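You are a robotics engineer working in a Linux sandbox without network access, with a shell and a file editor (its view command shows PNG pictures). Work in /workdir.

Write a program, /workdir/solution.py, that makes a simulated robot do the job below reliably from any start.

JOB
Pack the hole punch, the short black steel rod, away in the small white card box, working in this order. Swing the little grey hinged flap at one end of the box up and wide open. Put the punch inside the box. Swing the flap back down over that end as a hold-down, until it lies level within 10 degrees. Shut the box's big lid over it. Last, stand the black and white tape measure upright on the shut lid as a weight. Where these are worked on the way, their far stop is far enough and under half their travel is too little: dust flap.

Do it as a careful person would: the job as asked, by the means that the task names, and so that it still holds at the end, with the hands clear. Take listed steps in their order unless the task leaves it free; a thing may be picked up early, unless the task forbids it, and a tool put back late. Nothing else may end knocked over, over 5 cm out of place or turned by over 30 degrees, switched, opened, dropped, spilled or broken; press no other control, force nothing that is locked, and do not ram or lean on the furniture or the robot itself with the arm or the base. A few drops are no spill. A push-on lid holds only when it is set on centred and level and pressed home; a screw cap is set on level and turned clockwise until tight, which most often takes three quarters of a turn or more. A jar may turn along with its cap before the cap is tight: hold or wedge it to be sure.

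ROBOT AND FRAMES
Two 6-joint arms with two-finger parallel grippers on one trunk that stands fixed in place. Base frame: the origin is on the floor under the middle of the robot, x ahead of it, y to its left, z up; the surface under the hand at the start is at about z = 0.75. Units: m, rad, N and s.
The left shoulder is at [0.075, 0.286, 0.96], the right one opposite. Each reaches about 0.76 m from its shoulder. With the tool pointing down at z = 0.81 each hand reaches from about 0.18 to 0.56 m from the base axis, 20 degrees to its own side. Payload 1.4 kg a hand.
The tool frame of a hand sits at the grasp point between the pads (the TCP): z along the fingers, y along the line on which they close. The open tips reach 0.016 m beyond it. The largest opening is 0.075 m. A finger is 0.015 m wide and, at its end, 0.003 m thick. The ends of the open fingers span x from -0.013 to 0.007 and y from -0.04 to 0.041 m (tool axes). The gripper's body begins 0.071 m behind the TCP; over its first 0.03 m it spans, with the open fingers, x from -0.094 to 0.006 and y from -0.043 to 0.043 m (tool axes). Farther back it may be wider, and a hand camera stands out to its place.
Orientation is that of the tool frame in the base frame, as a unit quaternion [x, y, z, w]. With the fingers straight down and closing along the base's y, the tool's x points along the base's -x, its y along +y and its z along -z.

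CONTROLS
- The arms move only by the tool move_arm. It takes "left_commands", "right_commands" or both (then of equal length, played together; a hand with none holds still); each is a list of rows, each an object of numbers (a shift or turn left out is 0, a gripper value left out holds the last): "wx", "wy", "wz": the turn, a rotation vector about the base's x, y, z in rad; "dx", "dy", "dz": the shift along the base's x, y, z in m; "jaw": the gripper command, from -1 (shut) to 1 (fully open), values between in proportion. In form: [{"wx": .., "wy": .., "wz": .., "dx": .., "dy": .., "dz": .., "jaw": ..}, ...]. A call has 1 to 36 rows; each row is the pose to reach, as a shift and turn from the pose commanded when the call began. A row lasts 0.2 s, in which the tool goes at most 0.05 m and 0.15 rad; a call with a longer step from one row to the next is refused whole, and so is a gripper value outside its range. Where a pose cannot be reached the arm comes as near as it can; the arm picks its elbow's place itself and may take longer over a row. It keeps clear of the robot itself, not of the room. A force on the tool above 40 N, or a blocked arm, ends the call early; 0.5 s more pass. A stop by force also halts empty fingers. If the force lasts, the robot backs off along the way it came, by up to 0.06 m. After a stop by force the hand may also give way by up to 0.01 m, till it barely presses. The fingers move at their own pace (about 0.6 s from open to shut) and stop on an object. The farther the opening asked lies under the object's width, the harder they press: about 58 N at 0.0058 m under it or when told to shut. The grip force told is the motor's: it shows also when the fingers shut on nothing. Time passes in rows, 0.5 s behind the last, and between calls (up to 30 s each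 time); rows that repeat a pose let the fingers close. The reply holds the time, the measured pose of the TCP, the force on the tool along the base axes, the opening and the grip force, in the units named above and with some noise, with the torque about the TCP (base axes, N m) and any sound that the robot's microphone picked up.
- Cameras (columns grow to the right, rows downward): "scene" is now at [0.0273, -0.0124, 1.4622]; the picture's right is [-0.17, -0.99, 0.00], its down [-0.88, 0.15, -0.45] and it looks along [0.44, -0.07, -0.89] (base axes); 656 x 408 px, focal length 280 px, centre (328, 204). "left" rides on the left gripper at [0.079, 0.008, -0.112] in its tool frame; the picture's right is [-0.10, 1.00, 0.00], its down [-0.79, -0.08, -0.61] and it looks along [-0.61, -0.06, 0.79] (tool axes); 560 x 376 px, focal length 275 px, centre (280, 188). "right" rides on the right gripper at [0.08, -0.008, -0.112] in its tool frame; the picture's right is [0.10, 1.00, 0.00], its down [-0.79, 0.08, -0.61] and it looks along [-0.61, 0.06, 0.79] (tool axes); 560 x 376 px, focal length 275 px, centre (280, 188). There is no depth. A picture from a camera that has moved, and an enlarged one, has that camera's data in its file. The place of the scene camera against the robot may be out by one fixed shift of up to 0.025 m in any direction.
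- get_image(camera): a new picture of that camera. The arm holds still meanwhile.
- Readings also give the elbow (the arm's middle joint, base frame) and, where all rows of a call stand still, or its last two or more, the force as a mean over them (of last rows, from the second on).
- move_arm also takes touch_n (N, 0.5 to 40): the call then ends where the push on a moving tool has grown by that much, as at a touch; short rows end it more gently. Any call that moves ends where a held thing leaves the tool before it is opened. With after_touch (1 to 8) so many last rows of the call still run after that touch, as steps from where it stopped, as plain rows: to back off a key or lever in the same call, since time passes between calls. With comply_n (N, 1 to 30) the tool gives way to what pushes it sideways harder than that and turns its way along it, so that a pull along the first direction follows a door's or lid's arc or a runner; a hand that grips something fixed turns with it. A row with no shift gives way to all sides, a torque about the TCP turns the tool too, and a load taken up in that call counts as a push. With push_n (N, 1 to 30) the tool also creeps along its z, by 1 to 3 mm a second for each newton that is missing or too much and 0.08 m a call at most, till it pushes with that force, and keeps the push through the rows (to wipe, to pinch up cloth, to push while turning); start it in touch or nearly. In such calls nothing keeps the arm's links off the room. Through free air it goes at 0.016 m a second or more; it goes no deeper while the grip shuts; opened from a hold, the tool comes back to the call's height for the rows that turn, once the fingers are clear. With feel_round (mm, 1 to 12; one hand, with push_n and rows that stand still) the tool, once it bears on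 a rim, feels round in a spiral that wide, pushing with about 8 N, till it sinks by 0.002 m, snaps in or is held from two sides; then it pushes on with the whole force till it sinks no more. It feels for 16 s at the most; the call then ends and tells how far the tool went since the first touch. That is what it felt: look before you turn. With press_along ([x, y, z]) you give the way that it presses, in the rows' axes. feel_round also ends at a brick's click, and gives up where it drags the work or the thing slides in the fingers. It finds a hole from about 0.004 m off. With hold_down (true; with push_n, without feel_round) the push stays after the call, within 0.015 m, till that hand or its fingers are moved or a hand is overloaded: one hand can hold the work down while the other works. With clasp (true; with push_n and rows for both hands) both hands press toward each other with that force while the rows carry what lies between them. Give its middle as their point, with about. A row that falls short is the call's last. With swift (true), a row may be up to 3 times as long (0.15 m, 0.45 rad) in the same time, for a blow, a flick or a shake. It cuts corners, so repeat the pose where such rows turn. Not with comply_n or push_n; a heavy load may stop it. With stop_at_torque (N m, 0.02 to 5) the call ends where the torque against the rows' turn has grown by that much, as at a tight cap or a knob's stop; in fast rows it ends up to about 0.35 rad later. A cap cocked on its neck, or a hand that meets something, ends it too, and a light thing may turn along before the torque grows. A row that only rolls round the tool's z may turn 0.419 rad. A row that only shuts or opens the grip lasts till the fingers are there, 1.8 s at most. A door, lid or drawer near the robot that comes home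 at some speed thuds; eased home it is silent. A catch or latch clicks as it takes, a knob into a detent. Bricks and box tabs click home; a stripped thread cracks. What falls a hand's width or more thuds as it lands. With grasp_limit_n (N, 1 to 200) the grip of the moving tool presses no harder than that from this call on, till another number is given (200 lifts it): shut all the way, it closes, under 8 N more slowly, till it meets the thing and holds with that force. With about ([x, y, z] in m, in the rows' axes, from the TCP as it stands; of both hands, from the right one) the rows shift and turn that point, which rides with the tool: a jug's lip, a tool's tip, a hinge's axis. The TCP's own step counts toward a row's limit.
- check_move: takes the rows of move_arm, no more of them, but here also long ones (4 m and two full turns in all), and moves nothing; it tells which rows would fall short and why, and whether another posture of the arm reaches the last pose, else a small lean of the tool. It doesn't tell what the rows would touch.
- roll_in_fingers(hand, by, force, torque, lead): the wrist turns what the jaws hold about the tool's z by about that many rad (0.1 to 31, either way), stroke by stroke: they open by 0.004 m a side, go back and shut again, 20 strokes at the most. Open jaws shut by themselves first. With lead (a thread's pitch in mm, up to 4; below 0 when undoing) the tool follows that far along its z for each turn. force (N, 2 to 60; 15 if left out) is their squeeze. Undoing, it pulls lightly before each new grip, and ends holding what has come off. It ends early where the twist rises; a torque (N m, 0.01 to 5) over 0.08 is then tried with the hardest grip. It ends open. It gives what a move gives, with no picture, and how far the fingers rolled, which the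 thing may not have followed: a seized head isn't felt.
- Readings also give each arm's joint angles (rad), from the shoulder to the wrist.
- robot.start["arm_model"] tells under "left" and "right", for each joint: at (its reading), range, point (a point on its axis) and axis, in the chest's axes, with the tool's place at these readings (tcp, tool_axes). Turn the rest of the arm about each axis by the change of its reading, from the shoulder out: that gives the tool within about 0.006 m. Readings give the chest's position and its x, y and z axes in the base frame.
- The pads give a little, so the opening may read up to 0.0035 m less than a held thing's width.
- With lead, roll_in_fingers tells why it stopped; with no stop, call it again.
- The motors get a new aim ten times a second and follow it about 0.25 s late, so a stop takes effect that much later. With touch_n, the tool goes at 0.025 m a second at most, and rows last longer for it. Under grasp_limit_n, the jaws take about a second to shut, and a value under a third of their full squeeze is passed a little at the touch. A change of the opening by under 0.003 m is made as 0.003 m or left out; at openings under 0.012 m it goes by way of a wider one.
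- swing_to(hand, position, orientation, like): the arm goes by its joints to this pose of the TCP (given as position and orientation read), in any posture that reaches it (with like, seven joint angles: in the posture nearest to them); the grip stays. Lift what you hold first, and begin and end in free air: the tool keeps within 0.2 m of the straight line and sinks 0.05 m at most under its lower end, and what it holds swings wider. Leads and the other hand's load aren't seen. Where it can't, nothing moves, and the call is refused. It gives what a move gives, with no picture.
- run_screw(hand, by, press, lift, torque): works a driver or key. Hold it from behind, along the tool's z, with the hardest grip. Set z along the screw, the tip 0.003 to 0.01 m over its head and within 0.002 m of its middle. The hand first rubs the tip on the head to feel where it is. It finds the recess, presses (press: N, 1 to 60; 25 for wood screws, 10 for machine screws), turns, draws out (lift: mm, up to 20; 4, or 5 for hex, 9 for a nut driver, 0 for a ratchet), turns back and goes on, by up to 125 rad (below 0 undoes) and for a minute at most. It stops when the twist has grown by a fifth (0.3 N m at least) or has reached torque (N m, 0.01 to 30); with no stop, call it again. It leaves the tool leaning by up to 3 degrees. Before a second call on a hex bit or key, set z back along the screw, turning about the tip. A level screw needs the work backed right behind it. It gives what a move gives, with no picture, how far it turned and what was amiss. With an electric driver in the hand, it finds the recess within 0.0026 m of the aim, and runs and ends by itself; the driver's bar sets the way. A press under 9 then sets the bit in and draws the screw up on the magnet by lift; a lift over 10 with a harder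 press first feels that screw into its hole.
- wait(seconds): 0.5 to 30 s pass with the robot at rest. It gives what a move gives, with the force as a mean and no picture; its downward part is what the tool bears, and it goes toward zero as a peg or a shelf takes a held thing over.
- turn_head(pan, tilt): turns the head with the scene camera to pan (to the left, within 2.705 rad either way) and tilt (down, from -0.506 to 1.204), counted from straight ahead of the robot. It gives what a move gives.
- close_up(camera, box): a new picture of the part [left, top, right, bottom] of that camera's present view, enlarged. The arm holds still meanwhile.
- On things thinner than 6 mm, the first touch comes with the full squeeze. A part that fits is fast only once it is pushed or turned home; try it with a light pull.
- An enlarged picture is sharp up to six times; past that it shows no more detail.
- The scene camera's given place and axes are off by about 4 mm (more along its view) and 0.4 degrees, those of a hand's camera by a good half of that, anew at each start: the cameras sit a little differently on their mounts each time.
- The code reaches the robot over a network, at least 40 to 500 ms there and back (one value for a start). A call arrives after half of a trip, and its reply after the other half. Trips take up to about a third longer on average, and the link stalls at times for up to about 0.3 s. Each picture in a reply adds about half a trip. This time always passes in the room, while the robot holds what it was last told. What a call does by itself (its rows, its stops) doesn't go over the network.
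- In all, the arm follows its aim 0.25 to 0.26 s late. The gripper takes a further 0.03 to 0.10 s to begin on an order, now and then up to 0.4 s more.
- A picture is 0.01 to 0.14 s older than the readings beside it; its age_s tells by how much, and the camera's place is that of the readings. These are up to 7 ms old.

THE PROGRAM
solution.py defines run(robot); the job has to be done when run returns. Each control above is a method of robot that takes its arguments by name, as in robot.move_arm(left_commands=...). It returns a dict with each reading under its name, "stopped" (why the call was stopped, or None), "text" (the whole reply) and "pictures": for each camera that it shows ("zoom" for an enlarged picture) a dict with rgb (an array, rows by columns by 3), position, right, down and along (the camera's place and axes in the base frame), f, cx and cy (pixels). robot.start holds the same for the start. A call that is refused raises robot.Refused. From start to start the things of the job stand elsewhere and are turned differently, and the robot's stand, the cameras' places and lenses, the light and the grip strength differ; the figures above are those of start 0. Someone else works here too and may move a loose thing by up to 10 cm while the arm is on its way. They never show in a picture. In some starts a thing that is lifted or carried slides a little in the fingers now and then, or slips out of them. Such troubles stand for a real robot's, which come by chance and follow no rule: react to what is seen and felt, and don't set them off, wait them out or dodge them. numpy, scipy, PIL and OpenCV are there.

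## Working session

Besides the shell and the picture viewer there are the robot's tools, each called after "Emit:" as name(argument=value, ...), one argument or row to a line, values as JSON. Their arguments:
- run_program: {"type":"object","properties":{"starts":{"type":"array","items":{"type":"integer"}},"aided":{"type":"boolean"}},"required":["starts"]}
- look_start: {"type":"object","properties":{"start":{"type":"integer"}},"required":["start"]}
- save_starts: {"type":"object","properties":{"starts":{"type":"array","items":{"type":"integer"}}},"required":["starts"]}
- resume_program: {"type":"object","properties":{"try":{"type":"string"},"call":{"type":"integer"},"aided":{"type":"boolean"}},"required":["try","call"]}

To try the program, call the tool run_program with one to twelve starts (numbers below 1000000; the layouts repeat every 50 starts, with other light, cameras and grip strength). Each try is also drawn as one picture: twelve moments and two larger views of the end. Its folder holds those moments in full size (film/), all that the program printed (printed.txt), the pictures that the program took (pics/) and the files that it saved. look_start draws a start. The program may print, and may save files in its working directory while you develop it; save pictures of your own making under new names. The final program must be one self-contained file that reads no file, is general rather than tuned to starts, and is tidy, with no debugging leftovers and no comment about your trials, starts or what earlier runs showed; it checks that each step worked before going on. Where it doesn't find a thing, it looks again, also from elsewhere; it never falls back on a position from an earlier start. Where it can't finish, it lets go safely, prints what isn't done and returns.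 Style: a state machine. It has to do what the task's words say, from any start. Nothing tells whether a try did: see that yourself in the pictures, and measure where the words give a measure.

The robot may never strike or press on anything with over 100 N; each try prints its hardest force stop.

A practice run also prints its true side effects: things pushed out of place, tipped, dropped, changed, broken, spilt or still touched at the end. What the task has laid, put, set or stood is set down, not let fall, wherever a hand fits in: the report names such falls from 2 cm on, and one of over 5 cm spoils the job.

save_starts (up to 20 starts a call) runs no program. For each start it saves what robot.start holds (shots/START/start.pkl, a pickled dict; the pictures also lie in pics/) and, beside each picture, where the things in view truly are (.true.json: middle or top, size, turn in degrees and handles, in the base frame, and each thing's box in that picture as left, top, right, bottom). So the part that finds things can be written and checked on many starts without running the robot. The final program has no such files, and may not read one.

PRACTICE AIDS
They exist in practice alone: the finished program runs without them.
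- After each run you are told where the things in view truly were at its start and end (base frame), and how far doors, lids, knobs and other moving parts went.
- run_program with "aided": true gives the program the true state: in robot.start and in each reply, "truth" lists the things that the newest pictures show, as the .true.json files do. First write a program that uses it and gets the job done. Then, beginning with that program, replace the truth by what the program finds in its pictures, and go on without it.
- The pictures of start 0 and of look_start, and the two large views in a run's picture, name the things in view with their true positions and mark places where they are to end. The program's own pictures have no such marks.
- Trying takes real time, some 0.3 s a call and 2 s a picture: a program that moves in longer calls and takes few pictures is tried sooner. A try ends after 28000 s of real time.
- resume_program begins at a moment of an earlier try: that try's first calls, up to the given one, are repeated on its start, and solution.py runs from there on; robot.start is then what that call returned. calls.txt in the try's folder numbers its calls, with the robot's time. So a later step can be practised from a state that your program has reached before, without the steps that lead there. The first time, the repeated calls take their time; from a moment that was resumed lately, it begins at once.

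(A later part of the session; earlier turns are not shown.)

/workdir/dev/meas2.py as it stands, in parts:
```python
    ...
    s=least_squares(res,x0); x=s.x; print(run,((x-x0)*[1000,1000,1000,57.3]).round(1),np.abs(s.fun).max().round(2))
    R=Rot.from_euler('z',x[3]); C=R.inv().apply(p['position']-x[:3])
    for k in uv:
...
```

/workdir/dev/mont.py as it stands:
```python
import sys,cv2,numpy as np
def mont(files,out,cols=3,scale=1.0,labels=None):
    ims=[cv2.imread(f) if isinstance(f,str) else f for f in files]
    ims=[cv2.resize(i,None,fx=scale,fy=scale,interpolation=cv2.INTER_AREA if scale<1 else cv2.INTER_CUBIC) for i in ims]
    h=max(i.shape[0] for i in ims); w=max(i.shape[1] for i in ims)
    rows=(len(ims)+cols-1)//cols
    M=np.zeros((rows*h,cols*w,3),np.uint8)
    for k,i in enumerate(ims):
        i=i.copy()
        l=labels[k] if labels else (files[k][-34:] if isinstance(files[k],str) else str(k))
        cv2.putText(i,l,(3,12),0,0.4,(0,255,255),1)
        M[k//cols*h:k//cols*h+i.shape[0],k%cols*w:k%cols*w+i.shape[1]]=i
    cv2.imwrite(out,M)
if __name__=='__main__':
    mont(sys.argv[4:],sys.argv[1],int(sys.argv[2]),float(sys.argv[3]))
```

View /workdir/dev/m1.png

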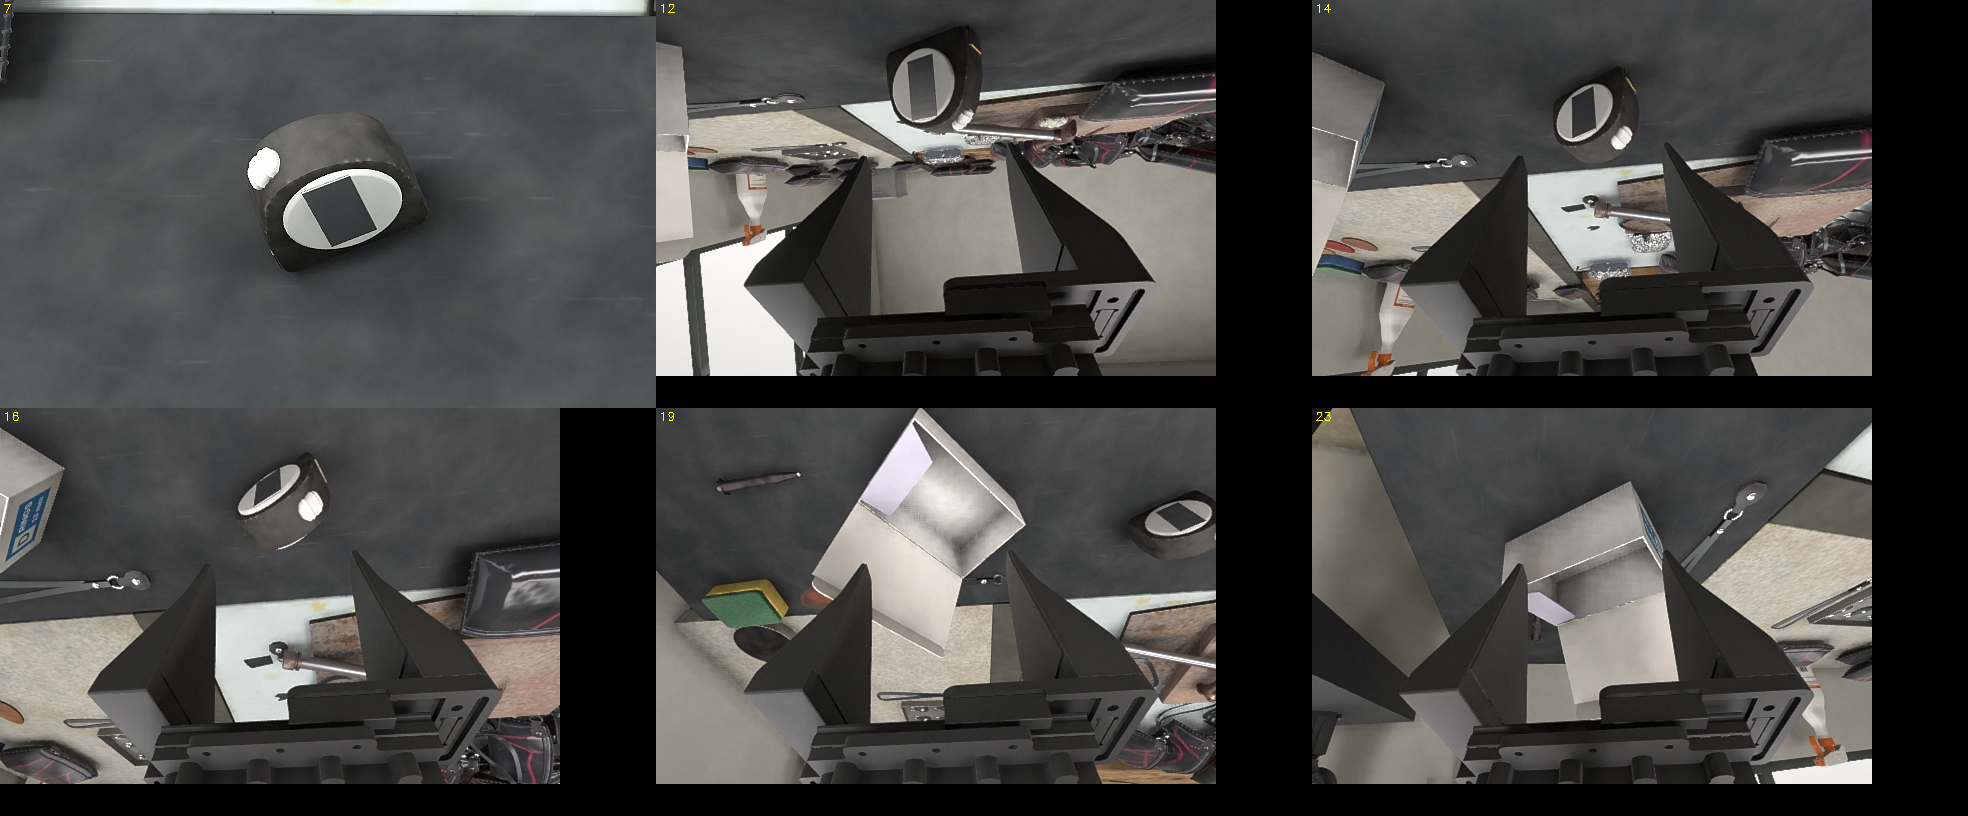

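```bash
cd /workdir; cat > dev/col.py <<'E'
import sys; sys.path.insert(0,'dev')
from base0 import *
from mont import mont
import json
ims=[]
for s in range(0,38):
    d=pickle.load(open(f'shots/{s}/start.pkl','rb'))
    row=[]
    for cam,name in (('right','hole punch'),('left','tape measure')):
        t=[t for t in json.load(open(f'shots/{s}/pics/000_{cam}.true.json'))['things'] if t['name']==name and 'box' in t]
        if not t: break
        b=t[0]['box']; c=((b[0]+b[2])/2,(b[1]+b[3])/2)
        im=cv2.getRectSubPix(d['pictures'][cam]['rgb'],(100,36 if cam=='right' else 80),c)
        l=np.log(cv2.GaussianBlur(im.astype(np.float32),(0,0),0.8)+15)
        ch=np.clip(128+700*(l[...,0]-.5*l[...,1]-.5*l[...,2]),0,255).astype(np.uint8)
        row.append(np.hstack([im[...,::-1],cv2.cvtColor(ch,8)]))
    if len(row)==2: ims.append(np.vstack(row))
mont(ims[:30],'dev/m1.png',6,1.5)
E
python3 dev/col.py
```

```text
(no output)
```

View /workdir/dev/m1.png

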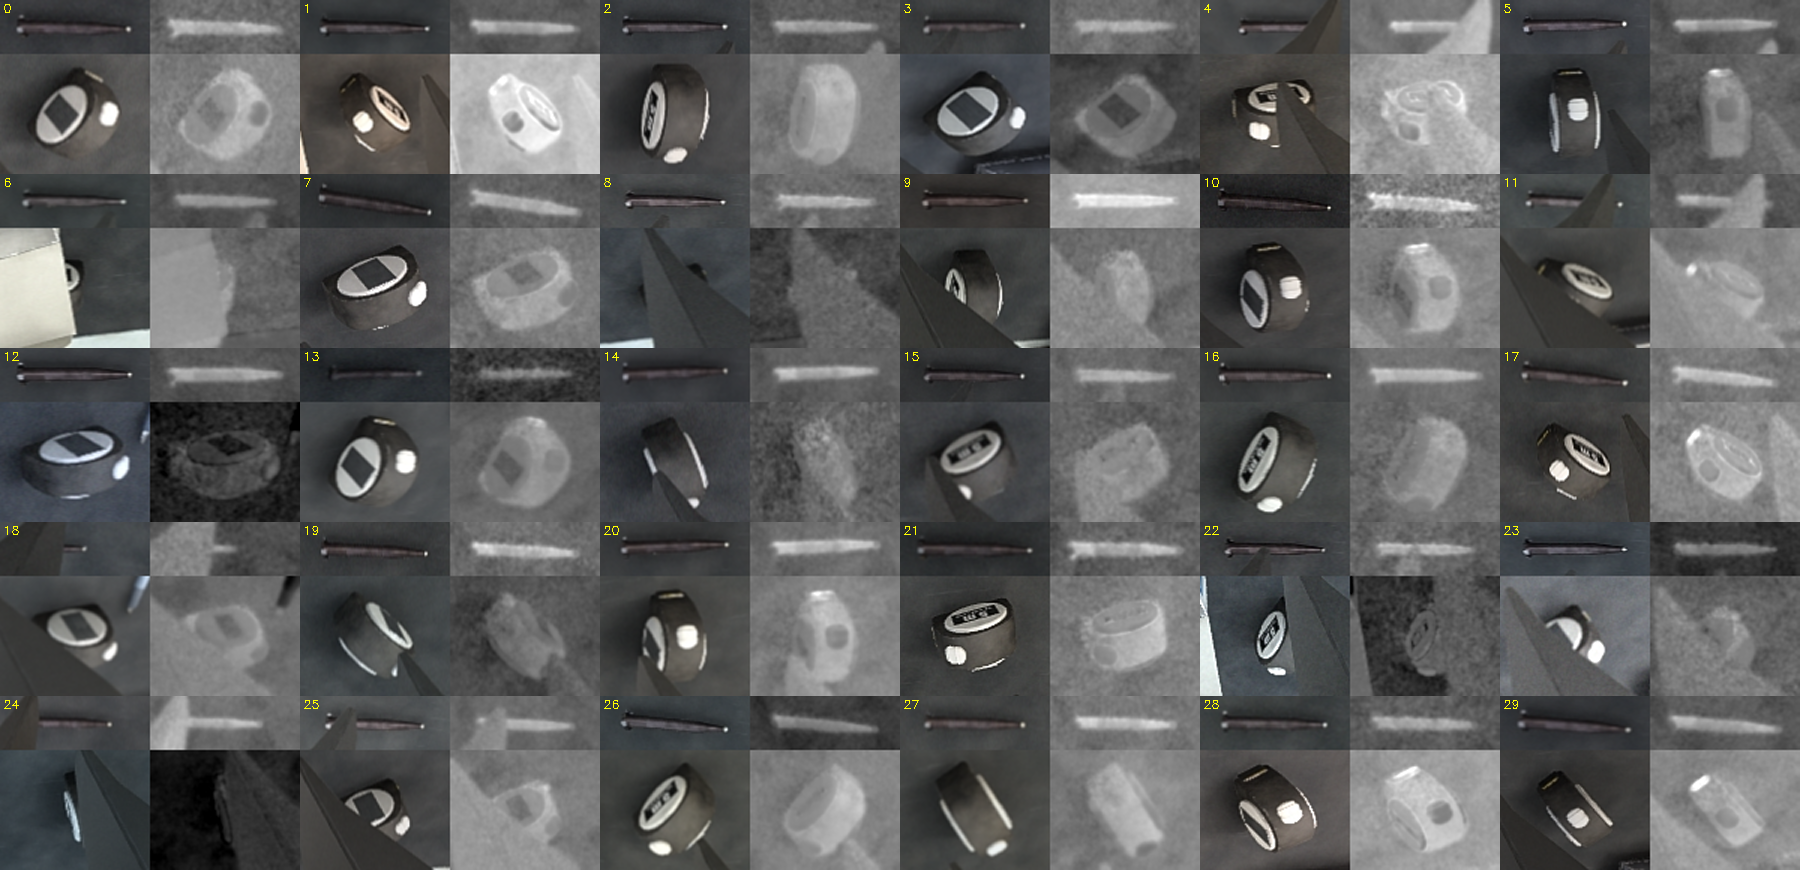

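```bash
cd /workdir; mkdir -p src; cat > src/a_geom.py <<'E'
"""Pack the hole punch into the card box and weigh its lid down with the tape measure.

A state machine (class Job) works through the steps.  Things are found by fitting
polygon models to edges in the pictures: the head camera tells where they are and
whether a step has worked, and a hand's camera tells where they truly lie against
that hand's fingers just before it touches them.  Units are metres and radians,
except where a name or a comment says degrees.
"""
from functools import lru_cache
from itertools import product

import cv2
import numpy as np
from scipy.spatial.transform import Rotation

TABLE_Z = 0.75
X, Y, Z = np.eye(3)


# ------------------------------------------------------------------ geometry

def unit(v):
    return v / np.maximum(np.linalg.norm(v, axis=-1, keepdims=True), 1e-12)


def from_rotvec(v):
    return Rotation.from_rotvec(v).as_matrix()


def to_rotvec(matrix):
    return Rotation.from_matrix(matrix).as_rotvec()


def turn(axis, degrees):
    return from_rotvec(np.radians(degrees) * axis)


def wrap(degrees, period=360.0):
    return (degrees + period / 2) % period - period / 2


class Pose:
    """A rigid placement: rotation matrix R and position p."""

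    def __init__(self, R, p):
        self.R, self.p = np.array(R, float), np.array(p, float)

    def __call__(self, points):
        return np.asarray(points) @ self.R.T + self.p

    def __matmul__(self, other):
        return Pose(self.R @ other.R, self(other.p))

    def inverse(self):
        return Pose(self.R.T, -self.p @ self.R)

    def shifted(self, shift):
        return Pose(self.R, self.p + shift)

    def towards(self, other, part):
        return Pose(from_rotvec(part * to_rotvec(other.R @ self.R.T)) @ self.R,
                    self.p + part * (other.p - self.p))

    def apart(self, other):
        """Distance and angle to another pose."""
        return np.linalg.norm(other.p - self.p), np.linalg.norm(to_rotvec(other.R @ self.R.T))

    @property
    def yaw(self):
        """Heading of the x axis in degrees."""
        return np.degrees(np.arctan2(self.R[1, 0], self.R[0, 0]))

    @property
    def tilt(self):
        """Lean of the z axis in degrees."""
        return np.degrees(np.arccos(np.clip(self.R[2, 2], -1, 1)))


def upright(yaw, position):
    return Pose(turn(Z, yaw), position)


E
cat > src/b_models.py <<'E'
# ------------------------------------------------------------------ models of the things

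# Surface tones, and the kind of picture edge that lies between two of them
# (the first of a pair is the brighter or the warmer one).
GROUND, OUTSIDE, INSIDE, FLAP, PRINT, WHITE, CASE, STEEL = range(8)
BRIGHT, WARM, FAINT, RIDGE = range(4)
EDGE_KINDS = {(OUTSIDE, GROUND): BRIGHT, (INSIDE, GROUND): BRIGHT, (FLAP, GROUND): BRIGHT,
              (WHITE, GROUND): BRIGHT, (OUTSIDE, PRINT): BRIGHT, (WHITE, PRINT): BRIGHT,
              (WHITE, CASE): BRIGHT, (INSIDE, STEEL): BRIGHT, (OUTSIDE, CASE): BRIGHT,
              (CASE, GROUND): WARM, (STEEL, GROUND): WARM,
              (INSIDE, FLAP): FAINT, (WHITE, FLAP): FAINT, (OUTSIDE, FLAP): FAINT,
              (WHITE, OUTSIDE): FAINT, (OUTSIDE, INSIDE): RIDGE}


class Contour:
    """Points on a model's visible edges, with the edges' directions and kinds."""

    def __init__(self, points, tangents, kinds, tones):
        self.points, self.tangents, self.kinds, self.tones = points, tangents, kinds, tones

    def __getitem__(self, chosen):
        return Contour(self.points[chosen], self.tangents[chosen], self.kinds[chosen], self.tones[chosen])

    def __len__(self):
        return len(self.kinds)

    def beside(self, tone):
        return self[(self.tones == tone).any(axis=1)]


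class Model:
    """Convex flat faces, each given as (corners, tone) or (corners, front tone, back tone)."""

    def __init__(self, faces, spacing, backdrop=GROUND):
        polygons = [np.array(face[0], float) for face in faces]
        self.tones = np.array([(face[1], face[-1]) for face in faces])
        self.backdrop = backdrop
        self.normals = np.array([unit(np.cross(p[1] - p[0], p[2] - p[1])) for p in polygons])
        self.offsets = np.array([n @ p[0] for n, p in zip(self.normals, polygons)])
        sizes = [len(p) for p in polygons]
        self.first_side = np.cumsum([0] + sizes[:-1])
        self.face_of_side = np.repeat(np.arange(len(faces)), sizes)
        self.corners = np.vstack(polygons)
        ends = np.vstack([np.roll(p, -1, axis=0) for p in polygons])
        self.inward = np.cross(self.normals[self.face_of_side], ends - self.corners)
        self.inward_offsets = np.sum(self.inward * self.corners, axis=1)
        self.centre = (self.corners.min(axis=0) + self.corners.max(axis=0)) / 2
        self.radius = np.linalg.norm(self.corners - self.centre, axis=1).max()
        _, single = np.unique(np.round(self.corners + ends, 5), axis=0, return_index=True)
        points, tangents = [], []
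        for a, b in zip(self.corners[single], ends[single]):
            count = max(1, round(np.linalg.norm(b - a) / spacing))
            points.extend(a + (b - a) * (k + 0.5) / count for k in range(count))
            tangents.extend([unit(b - a)] * count)
        self.points, self.tangents = np.array(points), np.array(tangents)
        self.remembered = {}

    def tones_seen(self, eye, targets):
        """The tone that the eye sees in the direction of each target."""
        rays = targets - eye
        facing = rays @ self.normals.T
        depth = (self.offsets - self.normals @ eye) / np.where(np.abs(facing) < 1e-9, 1e-9, facing)
        inset = depth[:, self.face_of_side] * (rays @ self.inward.T) + (self.inward @ eye - self.inward_offsets)
        hit = np.logical_and.reduceat(inset >= 0, self.first_side, axis=1) & (depth > 0)
        nearest = np.where(hit, depth, np.inf).argmin(axis=1)
        back = (facing[np.arange(len(rays)), nearest] > 0).astype(int)
        return np.where(hit.any(axis=1), self.tones[nearest, back], self.backdrop)

    def contour(self, eye):
        """The edges seen from eye (model frame), directed so that the brighter side is known."""
        across = 0.0003 * unit(np.cross(self.points - eye, self.tangents))
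        left, right = self.tones_seen(eye, self.points + across), self.tones_seen(eye, self.points - across)
        kinds, signs = np.full(len(left), -1), np.ones(len(left))
        for (high, low), kind in EDGE_KINDS.items():
            reverse = (left == low) & (right == high)
            kinds[((left == high) & (right == low)) | reverse] = kind
            signs[reverse] = -1
        return Contour(self.points, self.tangents * signs[:, None], kinds, np.c_[left, right])[kinds >= 0]

    def rough_contour(self, eye):
        """A thinned contour of the strong edges, shared between nearby viewpoints."""
        way = eye - self.centre
        key = (*np.round(unit(way) * 9).astype(int), round(2 * np.log(np.linalg.norm(way))))
        if key not in self.remembered:
            contour = self.contour(eye)
            contour = contour[contour.kinds <= WARM]
            self.remembered[key] = contour[::max(1, len(contour) // 70)]
        return self.remembered[key]


# The box's frame: origin under its middle, x towards the flap's end, y towards the lid's hinge.
HALF_LENGTH, HALF_WIDTH, RIM = 0.070, 0.045, 0.062
FLOOR = 0.003
FLAP_LENGTH, LID_LENGTH = 0.032, 0.091
LIP_LENGTH, LIP_BEND = 0.016, 60.0
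# The tape measure's frame: origin under its middle, y across its flat sides.
TAPE_HEIGHT, TAPE_THICKNESS = 0.067, 0.032
# The punch's frame: origin in its middle, x towards its point.
PUNCH_LENGTH, PUNCH_RADIUS = 0.095, 0.0055


def flap_frame(degrees):
    """At the flap's hinge; the flap lies along -x."""
    return Pose(turn(Y, degrees), (HALF_LENGTH, 0, RIM))


def lid_frame(degrees):
    """At the lid's hinge; the lid lies along -y."""
    return Pose(turn(X, -degrees), (0, HALF_WIDTH, RIM + 0.0006))


def lip_frame(degrees):
    """At the fold along the lid's free edge; the lip lies along -y."""
    return lid_frame(degrees) @ Pose(turn(X, LIP_BEND), (0, -LID_LENGTH, 0))


def box_faces(flap, lid):
    """The box with its flap and lid at these angles (degrees); None leaves the part out."""
    a, b = HALF_LENGTH, HALF_WIDTH
    foot = np.array([(a, b, 0), (-a, b, 0), (-a, -b, 0), (a, -b, 0)])
    faces = [(foot, INSIDE)]
    for p, q in zip(foot, np.roll(foot, -1, axis=0)):
        faces.append(([p, q, q + RIM * Z, p + RIM * Z], OUTSIDE, INSIDE))
    faces.append(([(-a - 0.0002, y, z) for y, z in
                   ((-0.031, 0.014), (0.031, 0.014), (0.031, 0.046), (-0.031, 0.046))], PRINT))
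    if flap is not None:
        outline = [(0, -0.041, 0), (0, 0.041, 0), (-FLAP_LENGTH, 0.0375, 0), (-FLAP_LENGTH, -0.029, 0)]
        faces.append((flap_frame(flap)(outline), FLAP))
    if lid is not None:
        outline = [(a, 0, 0), (-a, 0, 0), (-a, -LID_LENGTH, 0), (a, -LID_LENGTH, 0)]
        faces.append((lid_frame(lid)(outline), WHITE))
        half = [(0.068, 0, 0), (0.067, -0.6 * LIP_LENGTH, 0), (0.060, -LIP_LENGTH, 0)]
        faces.append((lip_frame(lid)(half + [(-x, y, z) for x, y, z in half[::-1]]), WHITE))
    return faces


@lru_cache(maxsize=None)
def box_model(flap, lid):
    return Model(box_faces(flap, lid), 0.004)


def band(ring, other, tone):
    """The faces that join two rings of corners."""
    return [([ring[k - 1], ring[k], other[k], other[k - 1]], tone) for k in range(len(ring))]


TP = dict(r=0.034, hub=0.033, half=0.014, disc=0.025, dy=0.0155, dz=0.033, cw=0.010, c0=0.015, c1=0.053, lw=0.018, lh=0.011,
          ba=45.0, br=0.038, bl=0.008, bw=0.006, cy=0.017, back=0.034, front=0.034, dx=0.0)


def tape_faces(P=TP):
    radius, hub, half = P['r'], P['hub'], P['half']
    arch = [(radius * np.cos(t), hub + radius * np.sin(t)) for t in np.linspace(0, np.pi, 11)]
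    outline = arch + [(-P['back'], 0), (P['front'], 0)]
    disc = [(P['dx'] + P['disc'] * np.cos(t), P['dz'] + P['disc'] * np.sin(t)) for t in np.arange(18) * np.pi / 9]

    def at(shape, y):
        return [(x, y, z) for x, z in shape]

    def oblong(width, low, high):
        return [(-width, low), (width, low), (width, high), (-width, high)]

    faces = band(at(outline, half), at(outline, -half), CASE)
    for side in (1, -1):
        faces += [(at(outline, side * half), CASE), (at(disc, side * P['dy']), WHITE)]
        faces += band(at(disc, side * half), at(disc, side * P['dy']), WHITE)
    faces.append((at(oblong(P['cw'], P['c0'], P['c1']), P['cy']), PRINT))
    faces.append((at(oblong(P['lw'], P['dz'] - P['lh'], P['dz'] + P['lh']), -P['dy'] - 0.0002), PRINT))
    seat = Pose(turn(Y, P['ba']), hub * Z)
    button = np.array([(P['bl'] * np.cos(t), P['bw'] * np.sin(t), 0) for t in (np.arange(8) + 0.5) * np.pi / 4])
    top = seat(button + P['br'] * Z)
    return faces + [(top, WHITE)] + band(top, seat(button + (radius - 0.002) * Z), WHITE)


def punch_faces():
    def ring(x, radius):
        return [(x, radius * np.cos(t), radius * np.sin(t)) for t in np.arange(10) * np.pi / 5]

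    end = PUNCH_LENGTH / 2
    rings = [ring(-end, 0.0075), ring(0.007 - end, PUNCH_RADIUS), ring(0.018, PUNCH_RADIUS),
             ring(end - 0.003, 0.0025), ring(end, 0.002)]
    faces = [(rings[0], STEEL), (rings[-1], WHITE)]
    for near, far, tone in zip(rings, rings[1:], (STEEL, STEEL, STEEL, WHITE)):
        faces += band(near, far, tone)
    return faces


TAPE = Model(tape_faces(), 0.004)
PUNCH = Model(punch_faces(), 0.003)


E
cat > src/c_vision.py <<'E'
# ------------------------------------------------------------------ finding models in pictures

class View:
    """A picture with its camera: log brightness, warmth of colour, and which pixels count."""

    def __init__(self, rgb, camera, f, centre, usable=None):
        self.rgb, self.camera, self.f, self.centre = rgb, camera, f, np.array(centre, float)
        self.usable = np.ones(rgb.shape[:2], np.uint8) if usable is None else usable
        self.grey = rgb.astype(np.float32).mean(axis=2)
        logs = np.log(cv2.GaussianBlur(rgb.astype(np.float32), (0, 0), 0.9) + 15)
        self.warmth = logs[..., 0] - (logs[..., 1] + logs[..., 2]) / 2

    @classmethod
    def of(cls, picture):
        axes = np.column_stack([picture["right"], picture["down"], picture["along"]])
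        camera = Pose(from_rotvec(to_rotvec(axes)), picture["position"])
        return cls(np.asarray(picture["rgb"]), camera, picture["f"], (picture["cx"] - 0.5, picture["cy"] - 0.5))

    def pixels(self, points):
        local = (points - self.camera.p) @ self.camera.R
        return self.centre + self.f * local[..., :2] / np.maximum(local[..., 2:], 0.005)

    def depth(self, point):
        return (point - self.camera.p) @ self.camera.R[:, 2]

    def eye(self, pose):
        return (self.camera.p - pose.p) @ pose.R

    def hide(self, points, margin=5):
        """Leave out the part of the picture that the hull of these points covers."""
        hull = cv2.convexHull(np.clip(self.pixels(points), -8000, 8000).astype(np.int32))
        cv2.fillConvexPoly(self.usable, hull, 0)
        cv2.polylines(self.usable, [hull], True, 0, 2 * margin + 1)

    def counts(self, pixels):
        return sample(self.usable, pixels[None], cv2.BORDER_CONSTANT)[0] > 0

    def redrawn(self, axes, point, pixel_size, half_size):
        """What a camera with other axes would see from the same place, around a point."""
        local = (point - self.camera.p) @ axes
        f = local[2] / pixel_size
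        half = np.ceil(np.broadcast_to(half_size, 2) / pixel_size).astype(int)
        centre = half - f * local[:2] / local[2]
        warp = lens(f, centre) @ axes.T @ self.camera.R @ np.linalg.inv(lens(self.f, self.centre))
        shrink = pixel_size * self.f / self.depth(point)
        rgb = cv2.GaussianBlur(self.rgb, (0, 0), 0.4 * shrink) if shrink > 1.2 else self.rgb
        size = tuple(int(n) for n in 2 * half)
        return View(cv2.warpPerspective(rgb.astype(np.float32), warp, size, borderMode=cv2.BORDER_REPLICATE),
                    Pose(axes, self.camera.p), f, centre, cv2.warpPerspective(self.usable, warp, size))

    def outline(self, contour, pose):
        """Pixels of a contour, and their normals towards the brighter side."""
        pixels = self.pixels(pose(contour.points))
        along = unit(self.pixels(pose(contour.points + 1e-4 * contour.tangents)) - pixels)
        return pixels, np.c_[-along[:, 1], along[:, 0]]

    def edge_maps(self):
        """Per strong kind of edge and per direction, how near each pixel is to such an edge."""
        maps = np.zeros((2, 16, *self.grey.shape), np.float32)
        brightness = np.log(cv2.GaussianBlur(self.grey, (0, 0), 0.7) + 15)
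        for kind, channel, typical in ((BRIGHT, brightness, 0.10), (WARM, self.warmth, 0.010)):
            gx, gy = (cv2.Sobel(channel, -1, *order, scale=1 / 8) for order in ((1, 0), (0, 1)))
            size = np.hypot(gx, gy) + 1e-9
            strength = size ** 2 / (size ** 2 + typical ** 2)
            for k, angle in enumerate(np.arange(16) * np.pi / 8):
                agreement = np.maximum((gx * float(np.cos(angle)) + gy * float(np.sin(angle))) / size, 0) ** 6
                spread = cv2.GaussianBlur(cv2.dilate(strength * agreement, np.ones((3, 3))), (0, 0), 0.8)
                maps[kind, k] = np.where(self.usable > 0, spread, 0.3)
            maps[kind] -= 0.8 * cv2.blur(maps[kind].mean(axis=0) * self.usable, (15, 15))
        return maps

    def edge_profiles(self, contour, pixels, normals, reach):
        """Offsets along the normals, and how much it looks like each point's edge at each."""
        offsets = np.arange(-reach - 2, reach + 2.01, 0.5)
        grid = pixels[:, None] + offsets[:, None] * normals[:, None]
        aside = np.c_[normals[:, 1], -normals[:, 0]][:, None]
        grey, warmth = (np.mean([sample(channel, grid + k * aside) for k in (-1.2, 0, 1.2)], axis=0)
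                        for channel in (self.grey, self.warmth))
        level = cv2.dilate(grey, np.ones((1, 21)))[:, 4:-4] + 15
        step = (grey[:, 6:-2] - grey[:, 2:-6]) / level
        tint = warmth[:, 7:-1] - warmth[:, 1:-7]
        ridge = (grey[:, 4:-4] - np.maximum(grey[:, 8:], grey[:, :-8])) / level
        answers = np.array([step / 0.12, tint / 0.022, np.abs(step) / 0.06 + tint / 0.04, ridge / 0.04])
        return offsets[4:-4], np.maximum(answers[contour.kinds, np.arange(len(contour))], 0)

    def support(self, contour, pose, reach=1.5):
        """For each point of a contour that is in view, how well the picture bears it out (0 to 1)."""
        if len(contour):
            pixels, normals = self.outline(contour, pose)
            seen = self.counts(pixels)
            if seen.any():
                best = self.edge_profiles(contour[seen], pixels[seen], normals[seen], reach)[1].max(axis=1)
                return best ** 2 / (best ** 2 + 0.5)
        return np.zeros(0)


def lens(f, centre):
    return np.array([[f, 0, centre[0]], [0, f, centre[1]], [0, 0, 1]])


def sample(channel, pixels, border=cv2.BORDER_REPLICATE):
    return cv2.remap(channel, pixels.astype(np.float32), None, cv2.INTER_LINEAR, borderMode=border)


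class Fit:
    """A model's pose in a picture, the share of its edges found, and the share in view."""

    def __init__(self, view, model, pose):
        contour = model.contour(view.eye(pose))
        support = view.support(contour, pose)
        self.model, self.pose = model, pose
        self.seen = len(support) / max(len(contour), 1)
        self.score = support.sum() / max(len(support), 0.4 * len(contour), 1)


def scan(view, guesses, reach, keep):
    """Slide each (model, pose) over the picture by up to reach pixels; give the best few."""
    maps = view.edge_maps()
    windows = np.lib.stride_tricks.sliding_window_view(maps, (2 * reach + 1,) * 2, axis=(2, 3))
    found = []
    for model, pose in guesses:
        contour = model.rough_contour(view.eye(pose))
        pixels, normals = view.outline(contour, pose)
        corner = np.round(pixels).astype(int) - reach
        inside = ((corner >= 0) & (corner < windows.shape[3:1:-1])).all(axis=1)
        bins = np.round(np.arctan2(normals[:, 1], normals[:, 0]) * 8 / np.pi).astype(int) % 16
        total = windows[contour.kinds[inside], bins[inside], corner[inside, 1], corner[inside, 0]].sum(axis=0)
        row, column = np.unravel_index(total.argmax(), total.shape)
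        shift = np.array([column - reach, row - reach, 0]) * view.depth(pose(model.centre)) / view.f
        found.append((total.max() / max(len(contour), 1), model, pose.shifted(view.camera.R @ shift)))
    best = []
    for _, model, pose in sorted(found, key=lambda entry: -entry[0]):
        if all(model is not other or np.any(np.array(pose.apart(place)) > (0.02, 0.4)) for other, place in best):
            best.append((model, pose))
            if len(best) == keep:
                break
    return best


def refine(view, model, pose, slack, expected=None, reaches=(8, 6, 4, 3, 2, 2)):
    """Pull a model onto the picture's edges.

    slack gives how far the pose may stray from the expected one: three shifts
    and three turns (degrees) about the base's axes.
    """
    expected = expected or pose
    stiffness = np.diag(1 / np.r_[slack[:3], np.radians(slack[3:])] ** 2)
    for reach in reaches:
        contour = model.contour(view.eye(pose))
        if len(contour) < 12:
            break
        pixels, normals = view.outline(contour, pose)
        offsets, answers = view.edge_profiles(contour, pixels, normals, reach)
        answers *= sample(view.usable, pixels[:, None] + offsets[:, None] * normals[:, None], cv2.BORDER_CONSTANT)
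        peak = (answers * np.exp(-0.5 * (offsets / reach) ** 2)).argmax(axis=1)
        near = answers ** 4 * (np.abs(offsets - offsets[peak, None]) <= 1.5)
        misses = near @ offsets / (near.sum(axis=1) + 1e-9)
        strength = answers[np.arange(len(peak)), peak] ** 2
        trust = strength / (strength + 1) * np.where(contour.kinds == WARM, 0.3, 0.6)
        points, pivot = pose(contour.points), pose(model.centre)
        nudges = [X, Y, Z] + [np.cross(axis, points - pivot) for axis in (X, Y, Z)]
        slopes = np.column_stack([np.sum((view.pixels(points + 1e-5 * n) - pixels) * normals, axis=1) / 1e-5
                                  for n in nudges])
        stray = np.r_[pivot - expected(model.centre), to_rotvec(pose.R @ expected.R.T)]
        step = np.zeros(6)
        for width in (reach, reach / 2, reach / 3):
            weighted = slopes.T * trust / (1 + ((misses - slopes @ step) / width) ** 2) ** 2
            step = np.linalg.solve(weighted @ slopes + stiffness, weighted @ misses - stiffness @ stray)
        spin = from_rotvec(step[3:])
        pose = Pose(spin @ pose.R, pivot + step[:3] + spin @ (pose.p - pivot))
    return Fit(view, model, pose)


def best_fit(fits):
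    return max(fits, key=lambda fit: fit.score)


LOOKING_DOWN = np.column_stack([-Y, -X, -Z])
ON_TABLE = (0.03, 0.03, 0.0005, 0.2, 0.2, 20)


def search_level(view, models, middle, half_size, yaws, pixel_size, keep):
    """Likely places of a thing that stands level within half_size (x, y) of middle."""
    cell = 0.08
    spans = [cell * np.arange(-n, n + 1) for n in np.ceil(np.array(half_size) / cell - 0.5)]
    border = cell / 2 + max(model.radius for model in models) + 0.04
    plan = view.redrawn(LOOKING_DOWN, middle + models[0].centre[2] * Z, pixel_size,
                        np.array([spans[1][-1], spans[0][-1]]) + border)
    turns = [turn(Z, yaw) for yaw in yaws]
    guesses = [(model, Pose(R, middle + (dx, dy, 0))) for model, R, dx, dy in product(models, turns, *spans)]
    return scan(plan, guesses, int(cell / 2 / pixel_size) + 1, keep)


def search_near(view, model, expected, slack, reach=0.04, yaws=(-7, 0, 7)):
    """Fit a thing that a hand's camera sees about where it is expected."""
    middle = expected(model.centre)
    along = unit(middle - view.camera.p)
    right = unit(np.cross(view.camera.R[:, 1], along))
    pixel_size = model.radius / 45
    aimed = view.redrawn(np.column_stack([right, np.cross(along, right), along]), middle, pixel_size,
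                         1.3 * model.radius + reach)
    guesses = [(model, Pose(turn(Z, yaw) @ expected.R, expected.p + depth * along))
               for yaw, depth in product(yaws, (-0.02, -0.01, 0, 0.01, 0.02))]
    return best_fit(refine(view, model, pose, slack, Pose(pose.R, expected.p), (12, 9, 6, 4, 3, 2, 2))
                    for _, pose in scan(aimed, guesses, int(reach / pixel_size), 3))


E
cat > dev/lib.py <<'E'
import glob,sys,pickle,json,time,os
os.environ.setdefault('OMP_NUM_THREADS','1');os.environ.setdefault('OPENBLAS_NUM_THREADS','1')
sys.path.insert(0,'/workdir/dev')
for f in sorted(glob.glob('/workdir/src/[a-y]_*.py')): exec(compile(open(f).read(),f,'exec'))
from mont import mont
np.set_printoptions(suppress=True,linewidth=200,precision=4)
def load(run): return pickle.load(open(f'/workdir/runs/{run}/log.pkl','rb'))
def tr(r): return {t['name']:t for t in r.get('truth',[])}
def tbox(T):
    t=T['small box']; return upright(t['yaw'],t['centre'][:2]+[0.75])
def ttape(T):
    t=T['tape measure']; return upright(t['yaw'],t['centre'][:2]+[t['foot_top_z'][0]])
def draw(view,fits,scale=1,crop=None):
    im=cv2.resize(np.ascontiguousarray(view.rgb[...,::-1]).astype(np.uint8),None,fx=scale,fy=scale,interpolation=cv2.INTER_CUBIC)
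    m=cv2.resize(view.usable,None,fx=scale,fy=scale)==0; im[m]=im[m]*0.7+np.array([50,0,0])
    allp=[]
    for model,pose in fits:
        c=model.contour(view.eye(pose)); px,n=view.outline(c,pose); allp.append(px)
        for p,k in zip(px,c.kinds):
            cv2.circle(im,tuple(np.round(((np.clip(p,-999,2000)+.5)*scale-.5)*4).astype(int).tolist()),4,[(0,0,255),(0,255,0),(255,0,255),(255,128,0)][k],-1,cv2.LINE_AA,2)
    if crop:
        a=np.vstack(allp); c=(a.min(0)+a.max(0))/2*scale
        im=cv2.getRectSubPix(im,(crop,crop),tuple(map(float,c)))
    return im
E
cat > dev/t1.py <<'E'
from lib import *
ims=[]
for run in ('006_start3','006_start9','006_start26'):
    L=load(run); T=tr(L[4][2]); v=View.of(L[4][2]['pictures']['scene'])
    for name,model,z,i,step in (('small box',box_model(0,110),0,5,8),('tape measure',TAPE,0,7,15),('hole punch',PUNCH,0.006,6,10)):
        t=time.time()
        c=search_level(v,[model],np.array([0.42,0,0.75+z]),(0.24,0.55),range(0,360,step),0.0025,4)
        t1=time.time()
        zv=View.of(L[i][2]['pictures']['zoom'])
        c2=search_level(zv,[model],c[0][1].p,(0.03,0.03),range(0,360,step),model.radius/45,4)
        f=best_fit(refine(zv,m,p,ON_TABLE) for m,p in c2)
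        print(run,name,T[name]['centre'],T[name]['yaw'],[(p.p.round(3)[:2].tolist(),round(p.yaw),round(float(refine(v,m,p,ON_TABLE,reaches=(3,2,2)).score),2)) for m,p in c],'->',f.pose.p,round(f.pose.yaw,1),round(f.score,2),round(t1-t,1),round(time.time()-t1,1))
        ims.append(draw(zv,[(model,f.pose)],1.5 if i==5 else 2.5,520))
mont(ims,'dev/m1.png',3,0.9)
E
python3 dev/t1.py
```

```text
006_start3 small box [0.481, 0.028, 0.781] -94.0 [([0.498, 0.038], 88, 0.79), ([0.502, 0.042], -96, 0.82), ([0.542, 0.038], 88, 0.66), ([0.15, 0.602], 160, 0.53)] -> [0.5022 0.0374 0.7501] -94.0 0.67 1.0 0.1
006_start3 tape measure [0.466, 0.428, 0.783] 136.0 [([0.49, 0.452], 135, 0.94), ([0.488, 0.455], -30, 0.86), ([0.485, 0.457], 165, 0.94), ([0.488, 0.45], -60, 0.85)] -> [0.4921 0.4532 0.75  ] 135.2 0.5 0.9 0.1
006_start3 hole punch [0.382, -0.177, 0.756] 0.0 [([0.545, -0.282], 90, 0.98), ([0.545, -0.282], -90, 0.99), ([0.397, -0.168], 90, 0.94), ([0.58, -0.238], 0, 0.83)] -> [ 0.5856 -0.2419  0.756 ] 130.0 0.0 0.8 0.1
006_start9 small box [0.381, -0.048, 0.781] -42.0 [([0.402, -0.055], -40, 0.89), ([0.402, -0.058], 136, 0.69), ([0.138, -0.502], 152, 0.4), ([0.152, 0.525], 160, 0.51)] -> [ 0.3999 -0.0559  0.7501] -42.2 0.65 0.7 0.1
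006_start9 tape measure [0.48, 0.235, 0.783] -1.0 [([0.505, 0.232], 0, 0.85), ([0.505, 0.235], 180, 0.81), ([0.22, 0.413], 90, 0.65), ([0.218, 0.413], -90, 0.66)] -> [0.5041 0.232  0.75  ] -2.9 0.56 0.4 0.1
006_start9 hole punch [0.382, -0.277, 0.756] 0.0 [([0.552, -0.41], 90, 0.95), ([0.555, -0.413], -90, 0.95), ([0.402, -0.29], 90, 0.94), ([0.402, -0.292], -90, 0.93)] -> [ 0.5931 -0.3694  0.756 ] 120.0 0.0 0.6 0.1
006_start26 small box [0.415, 0.027, 0.781] -136.0 [([0.425, 0.022], -136, 0.94), ([0.145, 0.595], 160, 0.6), ([0.422, 0.022], 48, 0.68), ([0.68, 0.195], 176, 0.56)] -> [0.4221 0.0232 0.7502] -136.3 0.7 0.7 0.1
006_start26 tape measure [0.47, 0.282, 0.783] 117.0 [([0.482, 0.285], 120, 0.92), ([0.482, 0.285], -60, 0.83), ([0.48, 0.28], 90, 0.92), ([0.48, 0.28], -90, 0.77)] -> [0.4817 0.287  0.75  ] 121.0 0.51 0.4 0.1
006_start26 hole punch [0.382, -0.177, 0.756] 0.0 [([0.538, -0.3], -90, 0.99), ([0.538, -0.3], 90, 0.98), ([0.39, -0.182], 90, 0.94), ([0.39, -0.185], -90, 0.93)] -> [ 0.5781 -0.2594  0.756 ] 130.0 0.0 0.5 0.1
```

View /workdir/dev/m1.png

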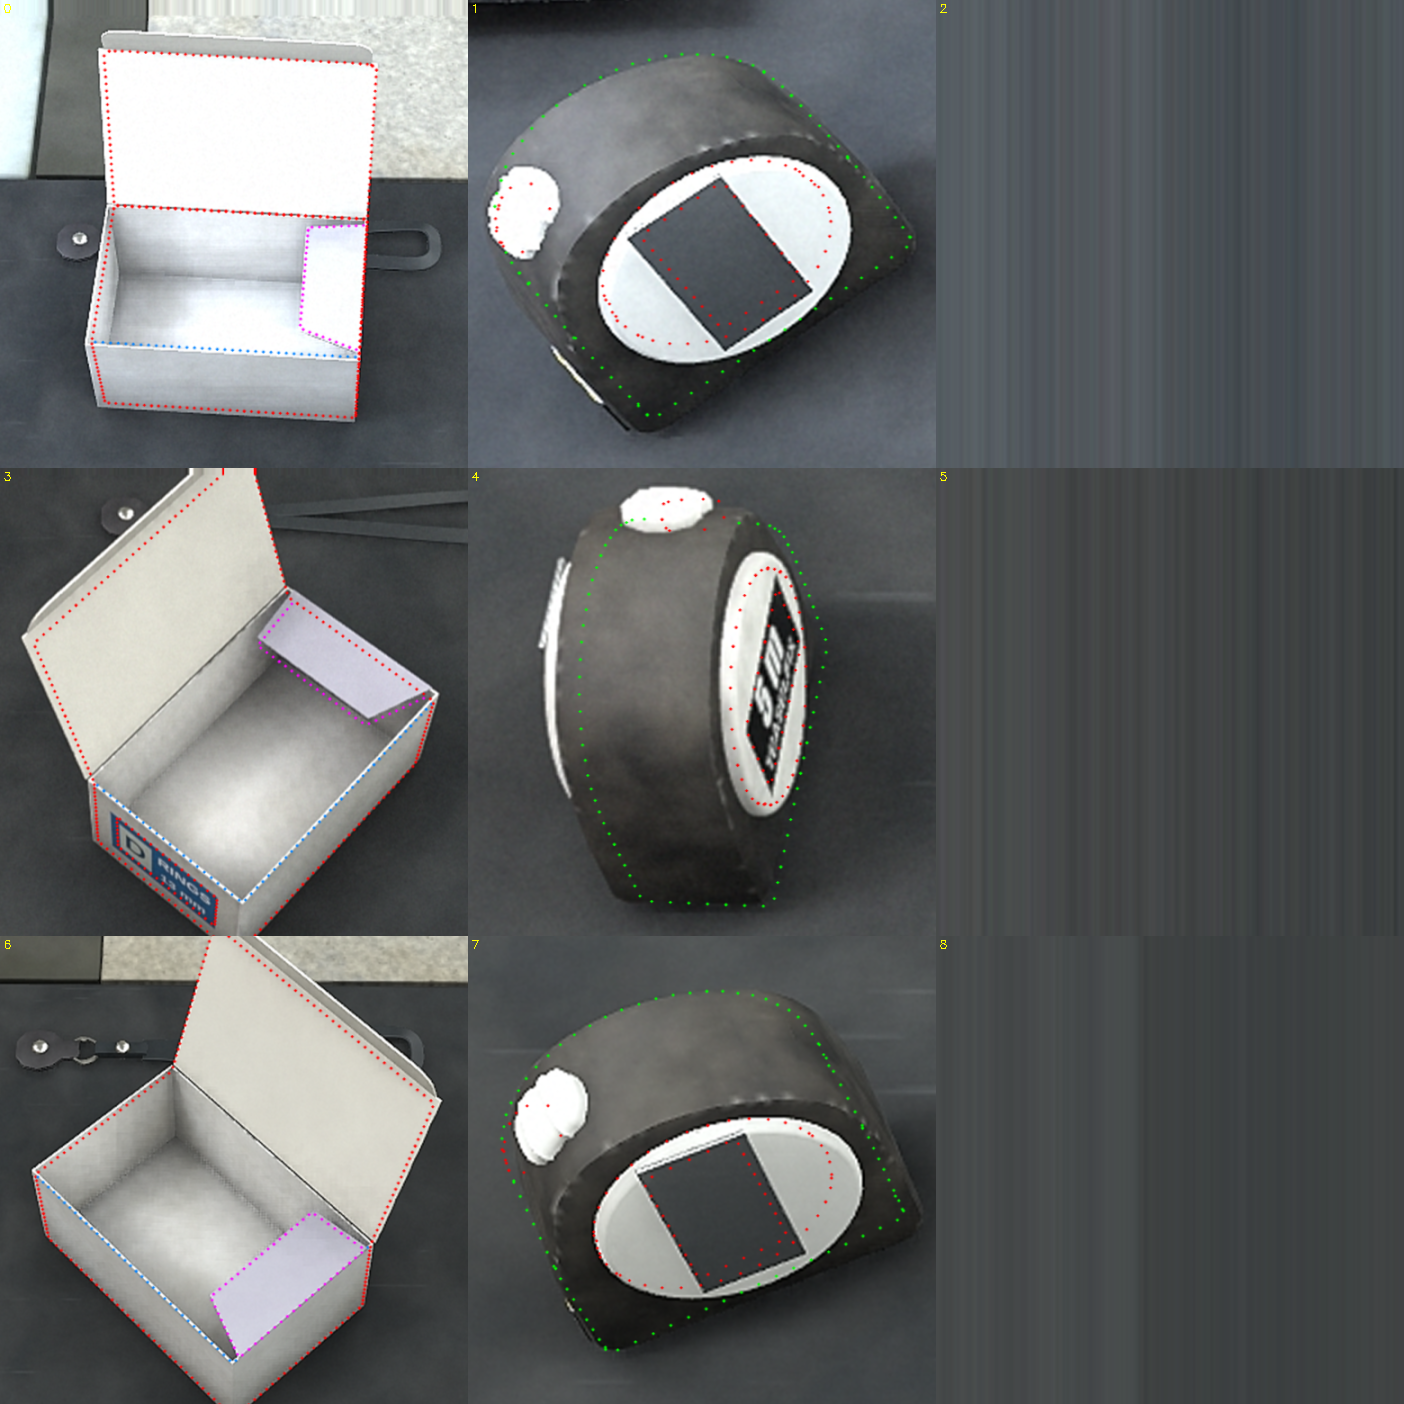

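```bash
cd /workdir; cat > dev/t2.py <<'E'
from lib import *
import lib
FREE=(0.03,0.03,0.02,4,4,10); LEVEL=(0.04,0.04,0.02,0.3,0.3,20)
def sm(view,model,pose,tone=None):
    c=model.contour(view.eye(pose))
    if tone is not None: c=c.beside(tone)
    if len(c)==0: return 0
    px,n=view.outline(c,pose); o,a=view.edge_profiles(c,px,n,5)
    w=a**3; w/=w.sum(1,keepdims=True)+0.5
    return (w*(np.exp(-.5*(o/1.0)**2)+np.exp(-.5*(o/3)**2))).sum(1).mean()
P=dict(TP); P.update(half=0.016,dy=0.018,disc=0.025,cy=0.020,cw=0.011,c0=0.012,br=0.039,bl=0.009,bw=0.007)
items=[];boxes=[]
for run in ('006_start3','006_start9','006_start26'):
    L=load(run); T=tr(L[4][2])
    v=View.of(L[5][2]['pictures']['zoom']); f=search_near(v,box_model(0,110),tbox(T),LEVEL); sh=f.pose.p-tbox(T).p
    print(run,'shift',sh,f.pose.yaw,f.score); boxes.append((v,f.pose))
    for i in (19,21,23):
        v=View.of(L[i][2]['pictures']['left']); tb=tbox(tr(L[i][2])); f=search_near(v,box_model(0,110),tb,FREE)
        print('  hand',i,f.pose.p-tb.p,np.degrees(to_rotvec(f.pose.R@tb.R.T)),f.score)
        if i==19: boxes.append((v,f.pose))
    for i in (7,12,14,16):
        v=View.of(list(L[i][2]['pictures'].values())[0]); e=ttape(T).shifted(sh if i==7 else 0)
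        sl=(0.03,0.03,0.001,.5,.5,3) if i==7 else (0.02,0.02,0.02,3,3,3)
        f=search_near(v,Model(tape_faces(P),0.004),e,sl); items.append([v,f.pose,e,sl])
for it,st in enumerate((1,1,.7,.5,.3,.2)):
    for k in P:
        if k=='r': continue
        d=(3 if k=='ba' else 0.0012)*st
        def sc(x):
            m=Model(tape_faces({**P,k:x}),0.004); return sum(sm(v,m,p) for v,p,_,_ in items)
        P[k]=max((P[k]+j*d for j in (-1,0,1)),key=sc)
    m=Model(tape_faces(P),0.004)
    for t in items: t[1]=refine(t[0],m,t[1],t[3],t[2]).pose
print({k:round(v,4) for k,v in P.items()})
for v,p,e,_ in items: print(p.p-e.p,np.degrees(to_rotvec(p.R@e.R.T)),Fit(v,m,p).score)
mont([draw(v,[(m,p)],2 if k%4==0 else 3.5,400) for k,(v,p,_,_) in enumerate(items)],'dev/m1.png',4,1)
mont([draw(v,[(box_model(0,110),p)],1.5 if k%2==0 else 2.2,600) for k,(v,p) in enumerate(boxes)],'dev/m2.png',3,1)
E
python3 dev/t2.py
```

```text
006_start3 shift [0.0082 0.0104 0.0174] -93.87813298444604 0.8159249
  hand 19 [ 0.002  -0.0117  0.0107] [-2.0677 -1.6829  0.7208] 0.83261126
  hand 21 [-0.0028 -0.012   0.0152] [-2.5042 -2.2391  0.7586] 0.6911333
  hand 23 [ 0.0059 -0.0002  0.0133] [-1.7524 -2.5481  0.5535] 0.75114876
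006_start9 shift [ 0.0084 -0.006   0.0241] -41.773619935867444 0.9524968
  hand 19 [-0.0017  0.0076  0.0018] [1.0968 2.3477 0.4396] 0.94217724
  hand 21 [ 0.0028  0.0058 -0.0014] [1.2919 1.7999 0.2447] 0.7393681
  hand 23 [-0.0027  0.0083 -0.0078] [1.7733 2.8961 0.1192] 0.7626266
006_start26 shift [ 0.0012 -0.0038  0.0129] -136.68429361244193 0.9578438
  hand 19 [-0.0102  0.0123  0.0003] [ 1.8459  2.9823 -0.3364] 0.8639522
  hand 21 [-0.0042  0.0114 -0.0054] [ 1.6267  3.0421 -0.5472] 0.65166533
  hand 23 [-0.0067  0.0075 -0.0066] [1.3098 3.2005 0.1064] 0.64490575
{'r': 0.034, 'hub': 0.0314, 'half': 0.0156, 'disc': 0.0268, 'dy': 0.0188, 'dz': 0.0336, 'cw': 0.011, 'c0': 0.013, 'c1': 0.0574, 'lw': 0.0192, 'lh': 0.0106, 'ba': 39.0, 'br': 0.0378, 'bl': 0.01, 'bw': 0.009, 'cy': 0.0193, 'back': 0.0341, 'front': 0.0363, 'dx': -0.0014}
[ 0.0049  0.004  -0.0001] [ 0.2058 -0.0127  0.0264] 0.90105116
[0.0004 0.0107 0.0165] [ 0.9236 -1.5357 -0.4408] 0.7732491
[0.006  0.008  0.0102] [ 1.0412 -2.1798 -0.3955] 0.9284855
[0.0045 0.0059 0.0037] [ 0.8194 -2.2567 -0.086 ] 0.939836
[ 0.0006 -0.0009 -0.0004] [ 0.3994 -0.0229  0.0857] 0.92537993
[ 0.0001  0.0003 -0.0091] [1.9108 1.4676 2.4942] 0.83067864
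[-0.0022  0.0009 -0.0031] [ 1.241  -0.7981  0.0871] 0.9190843
[-0.0044  0.0001  0.004 ] [ 1.421   1.6509 -0.1351] 0.94614434
[ 0.0029  0.001  -0.0001] [ 0.0717  0.0054 -1.0646] 0.8786741
[-0.0016 -0.0005 -0.0145] [ 0.0428  3.0469 -1.1779] 0.92234564
[-0.0068  0.001  -0.0082] [ 0.1235  3.444  -0.2976] 0.94685787
[-0.008   0.0007  0.0011] [-0.1875  3.2251 -0.409 ] 0.9100496
```

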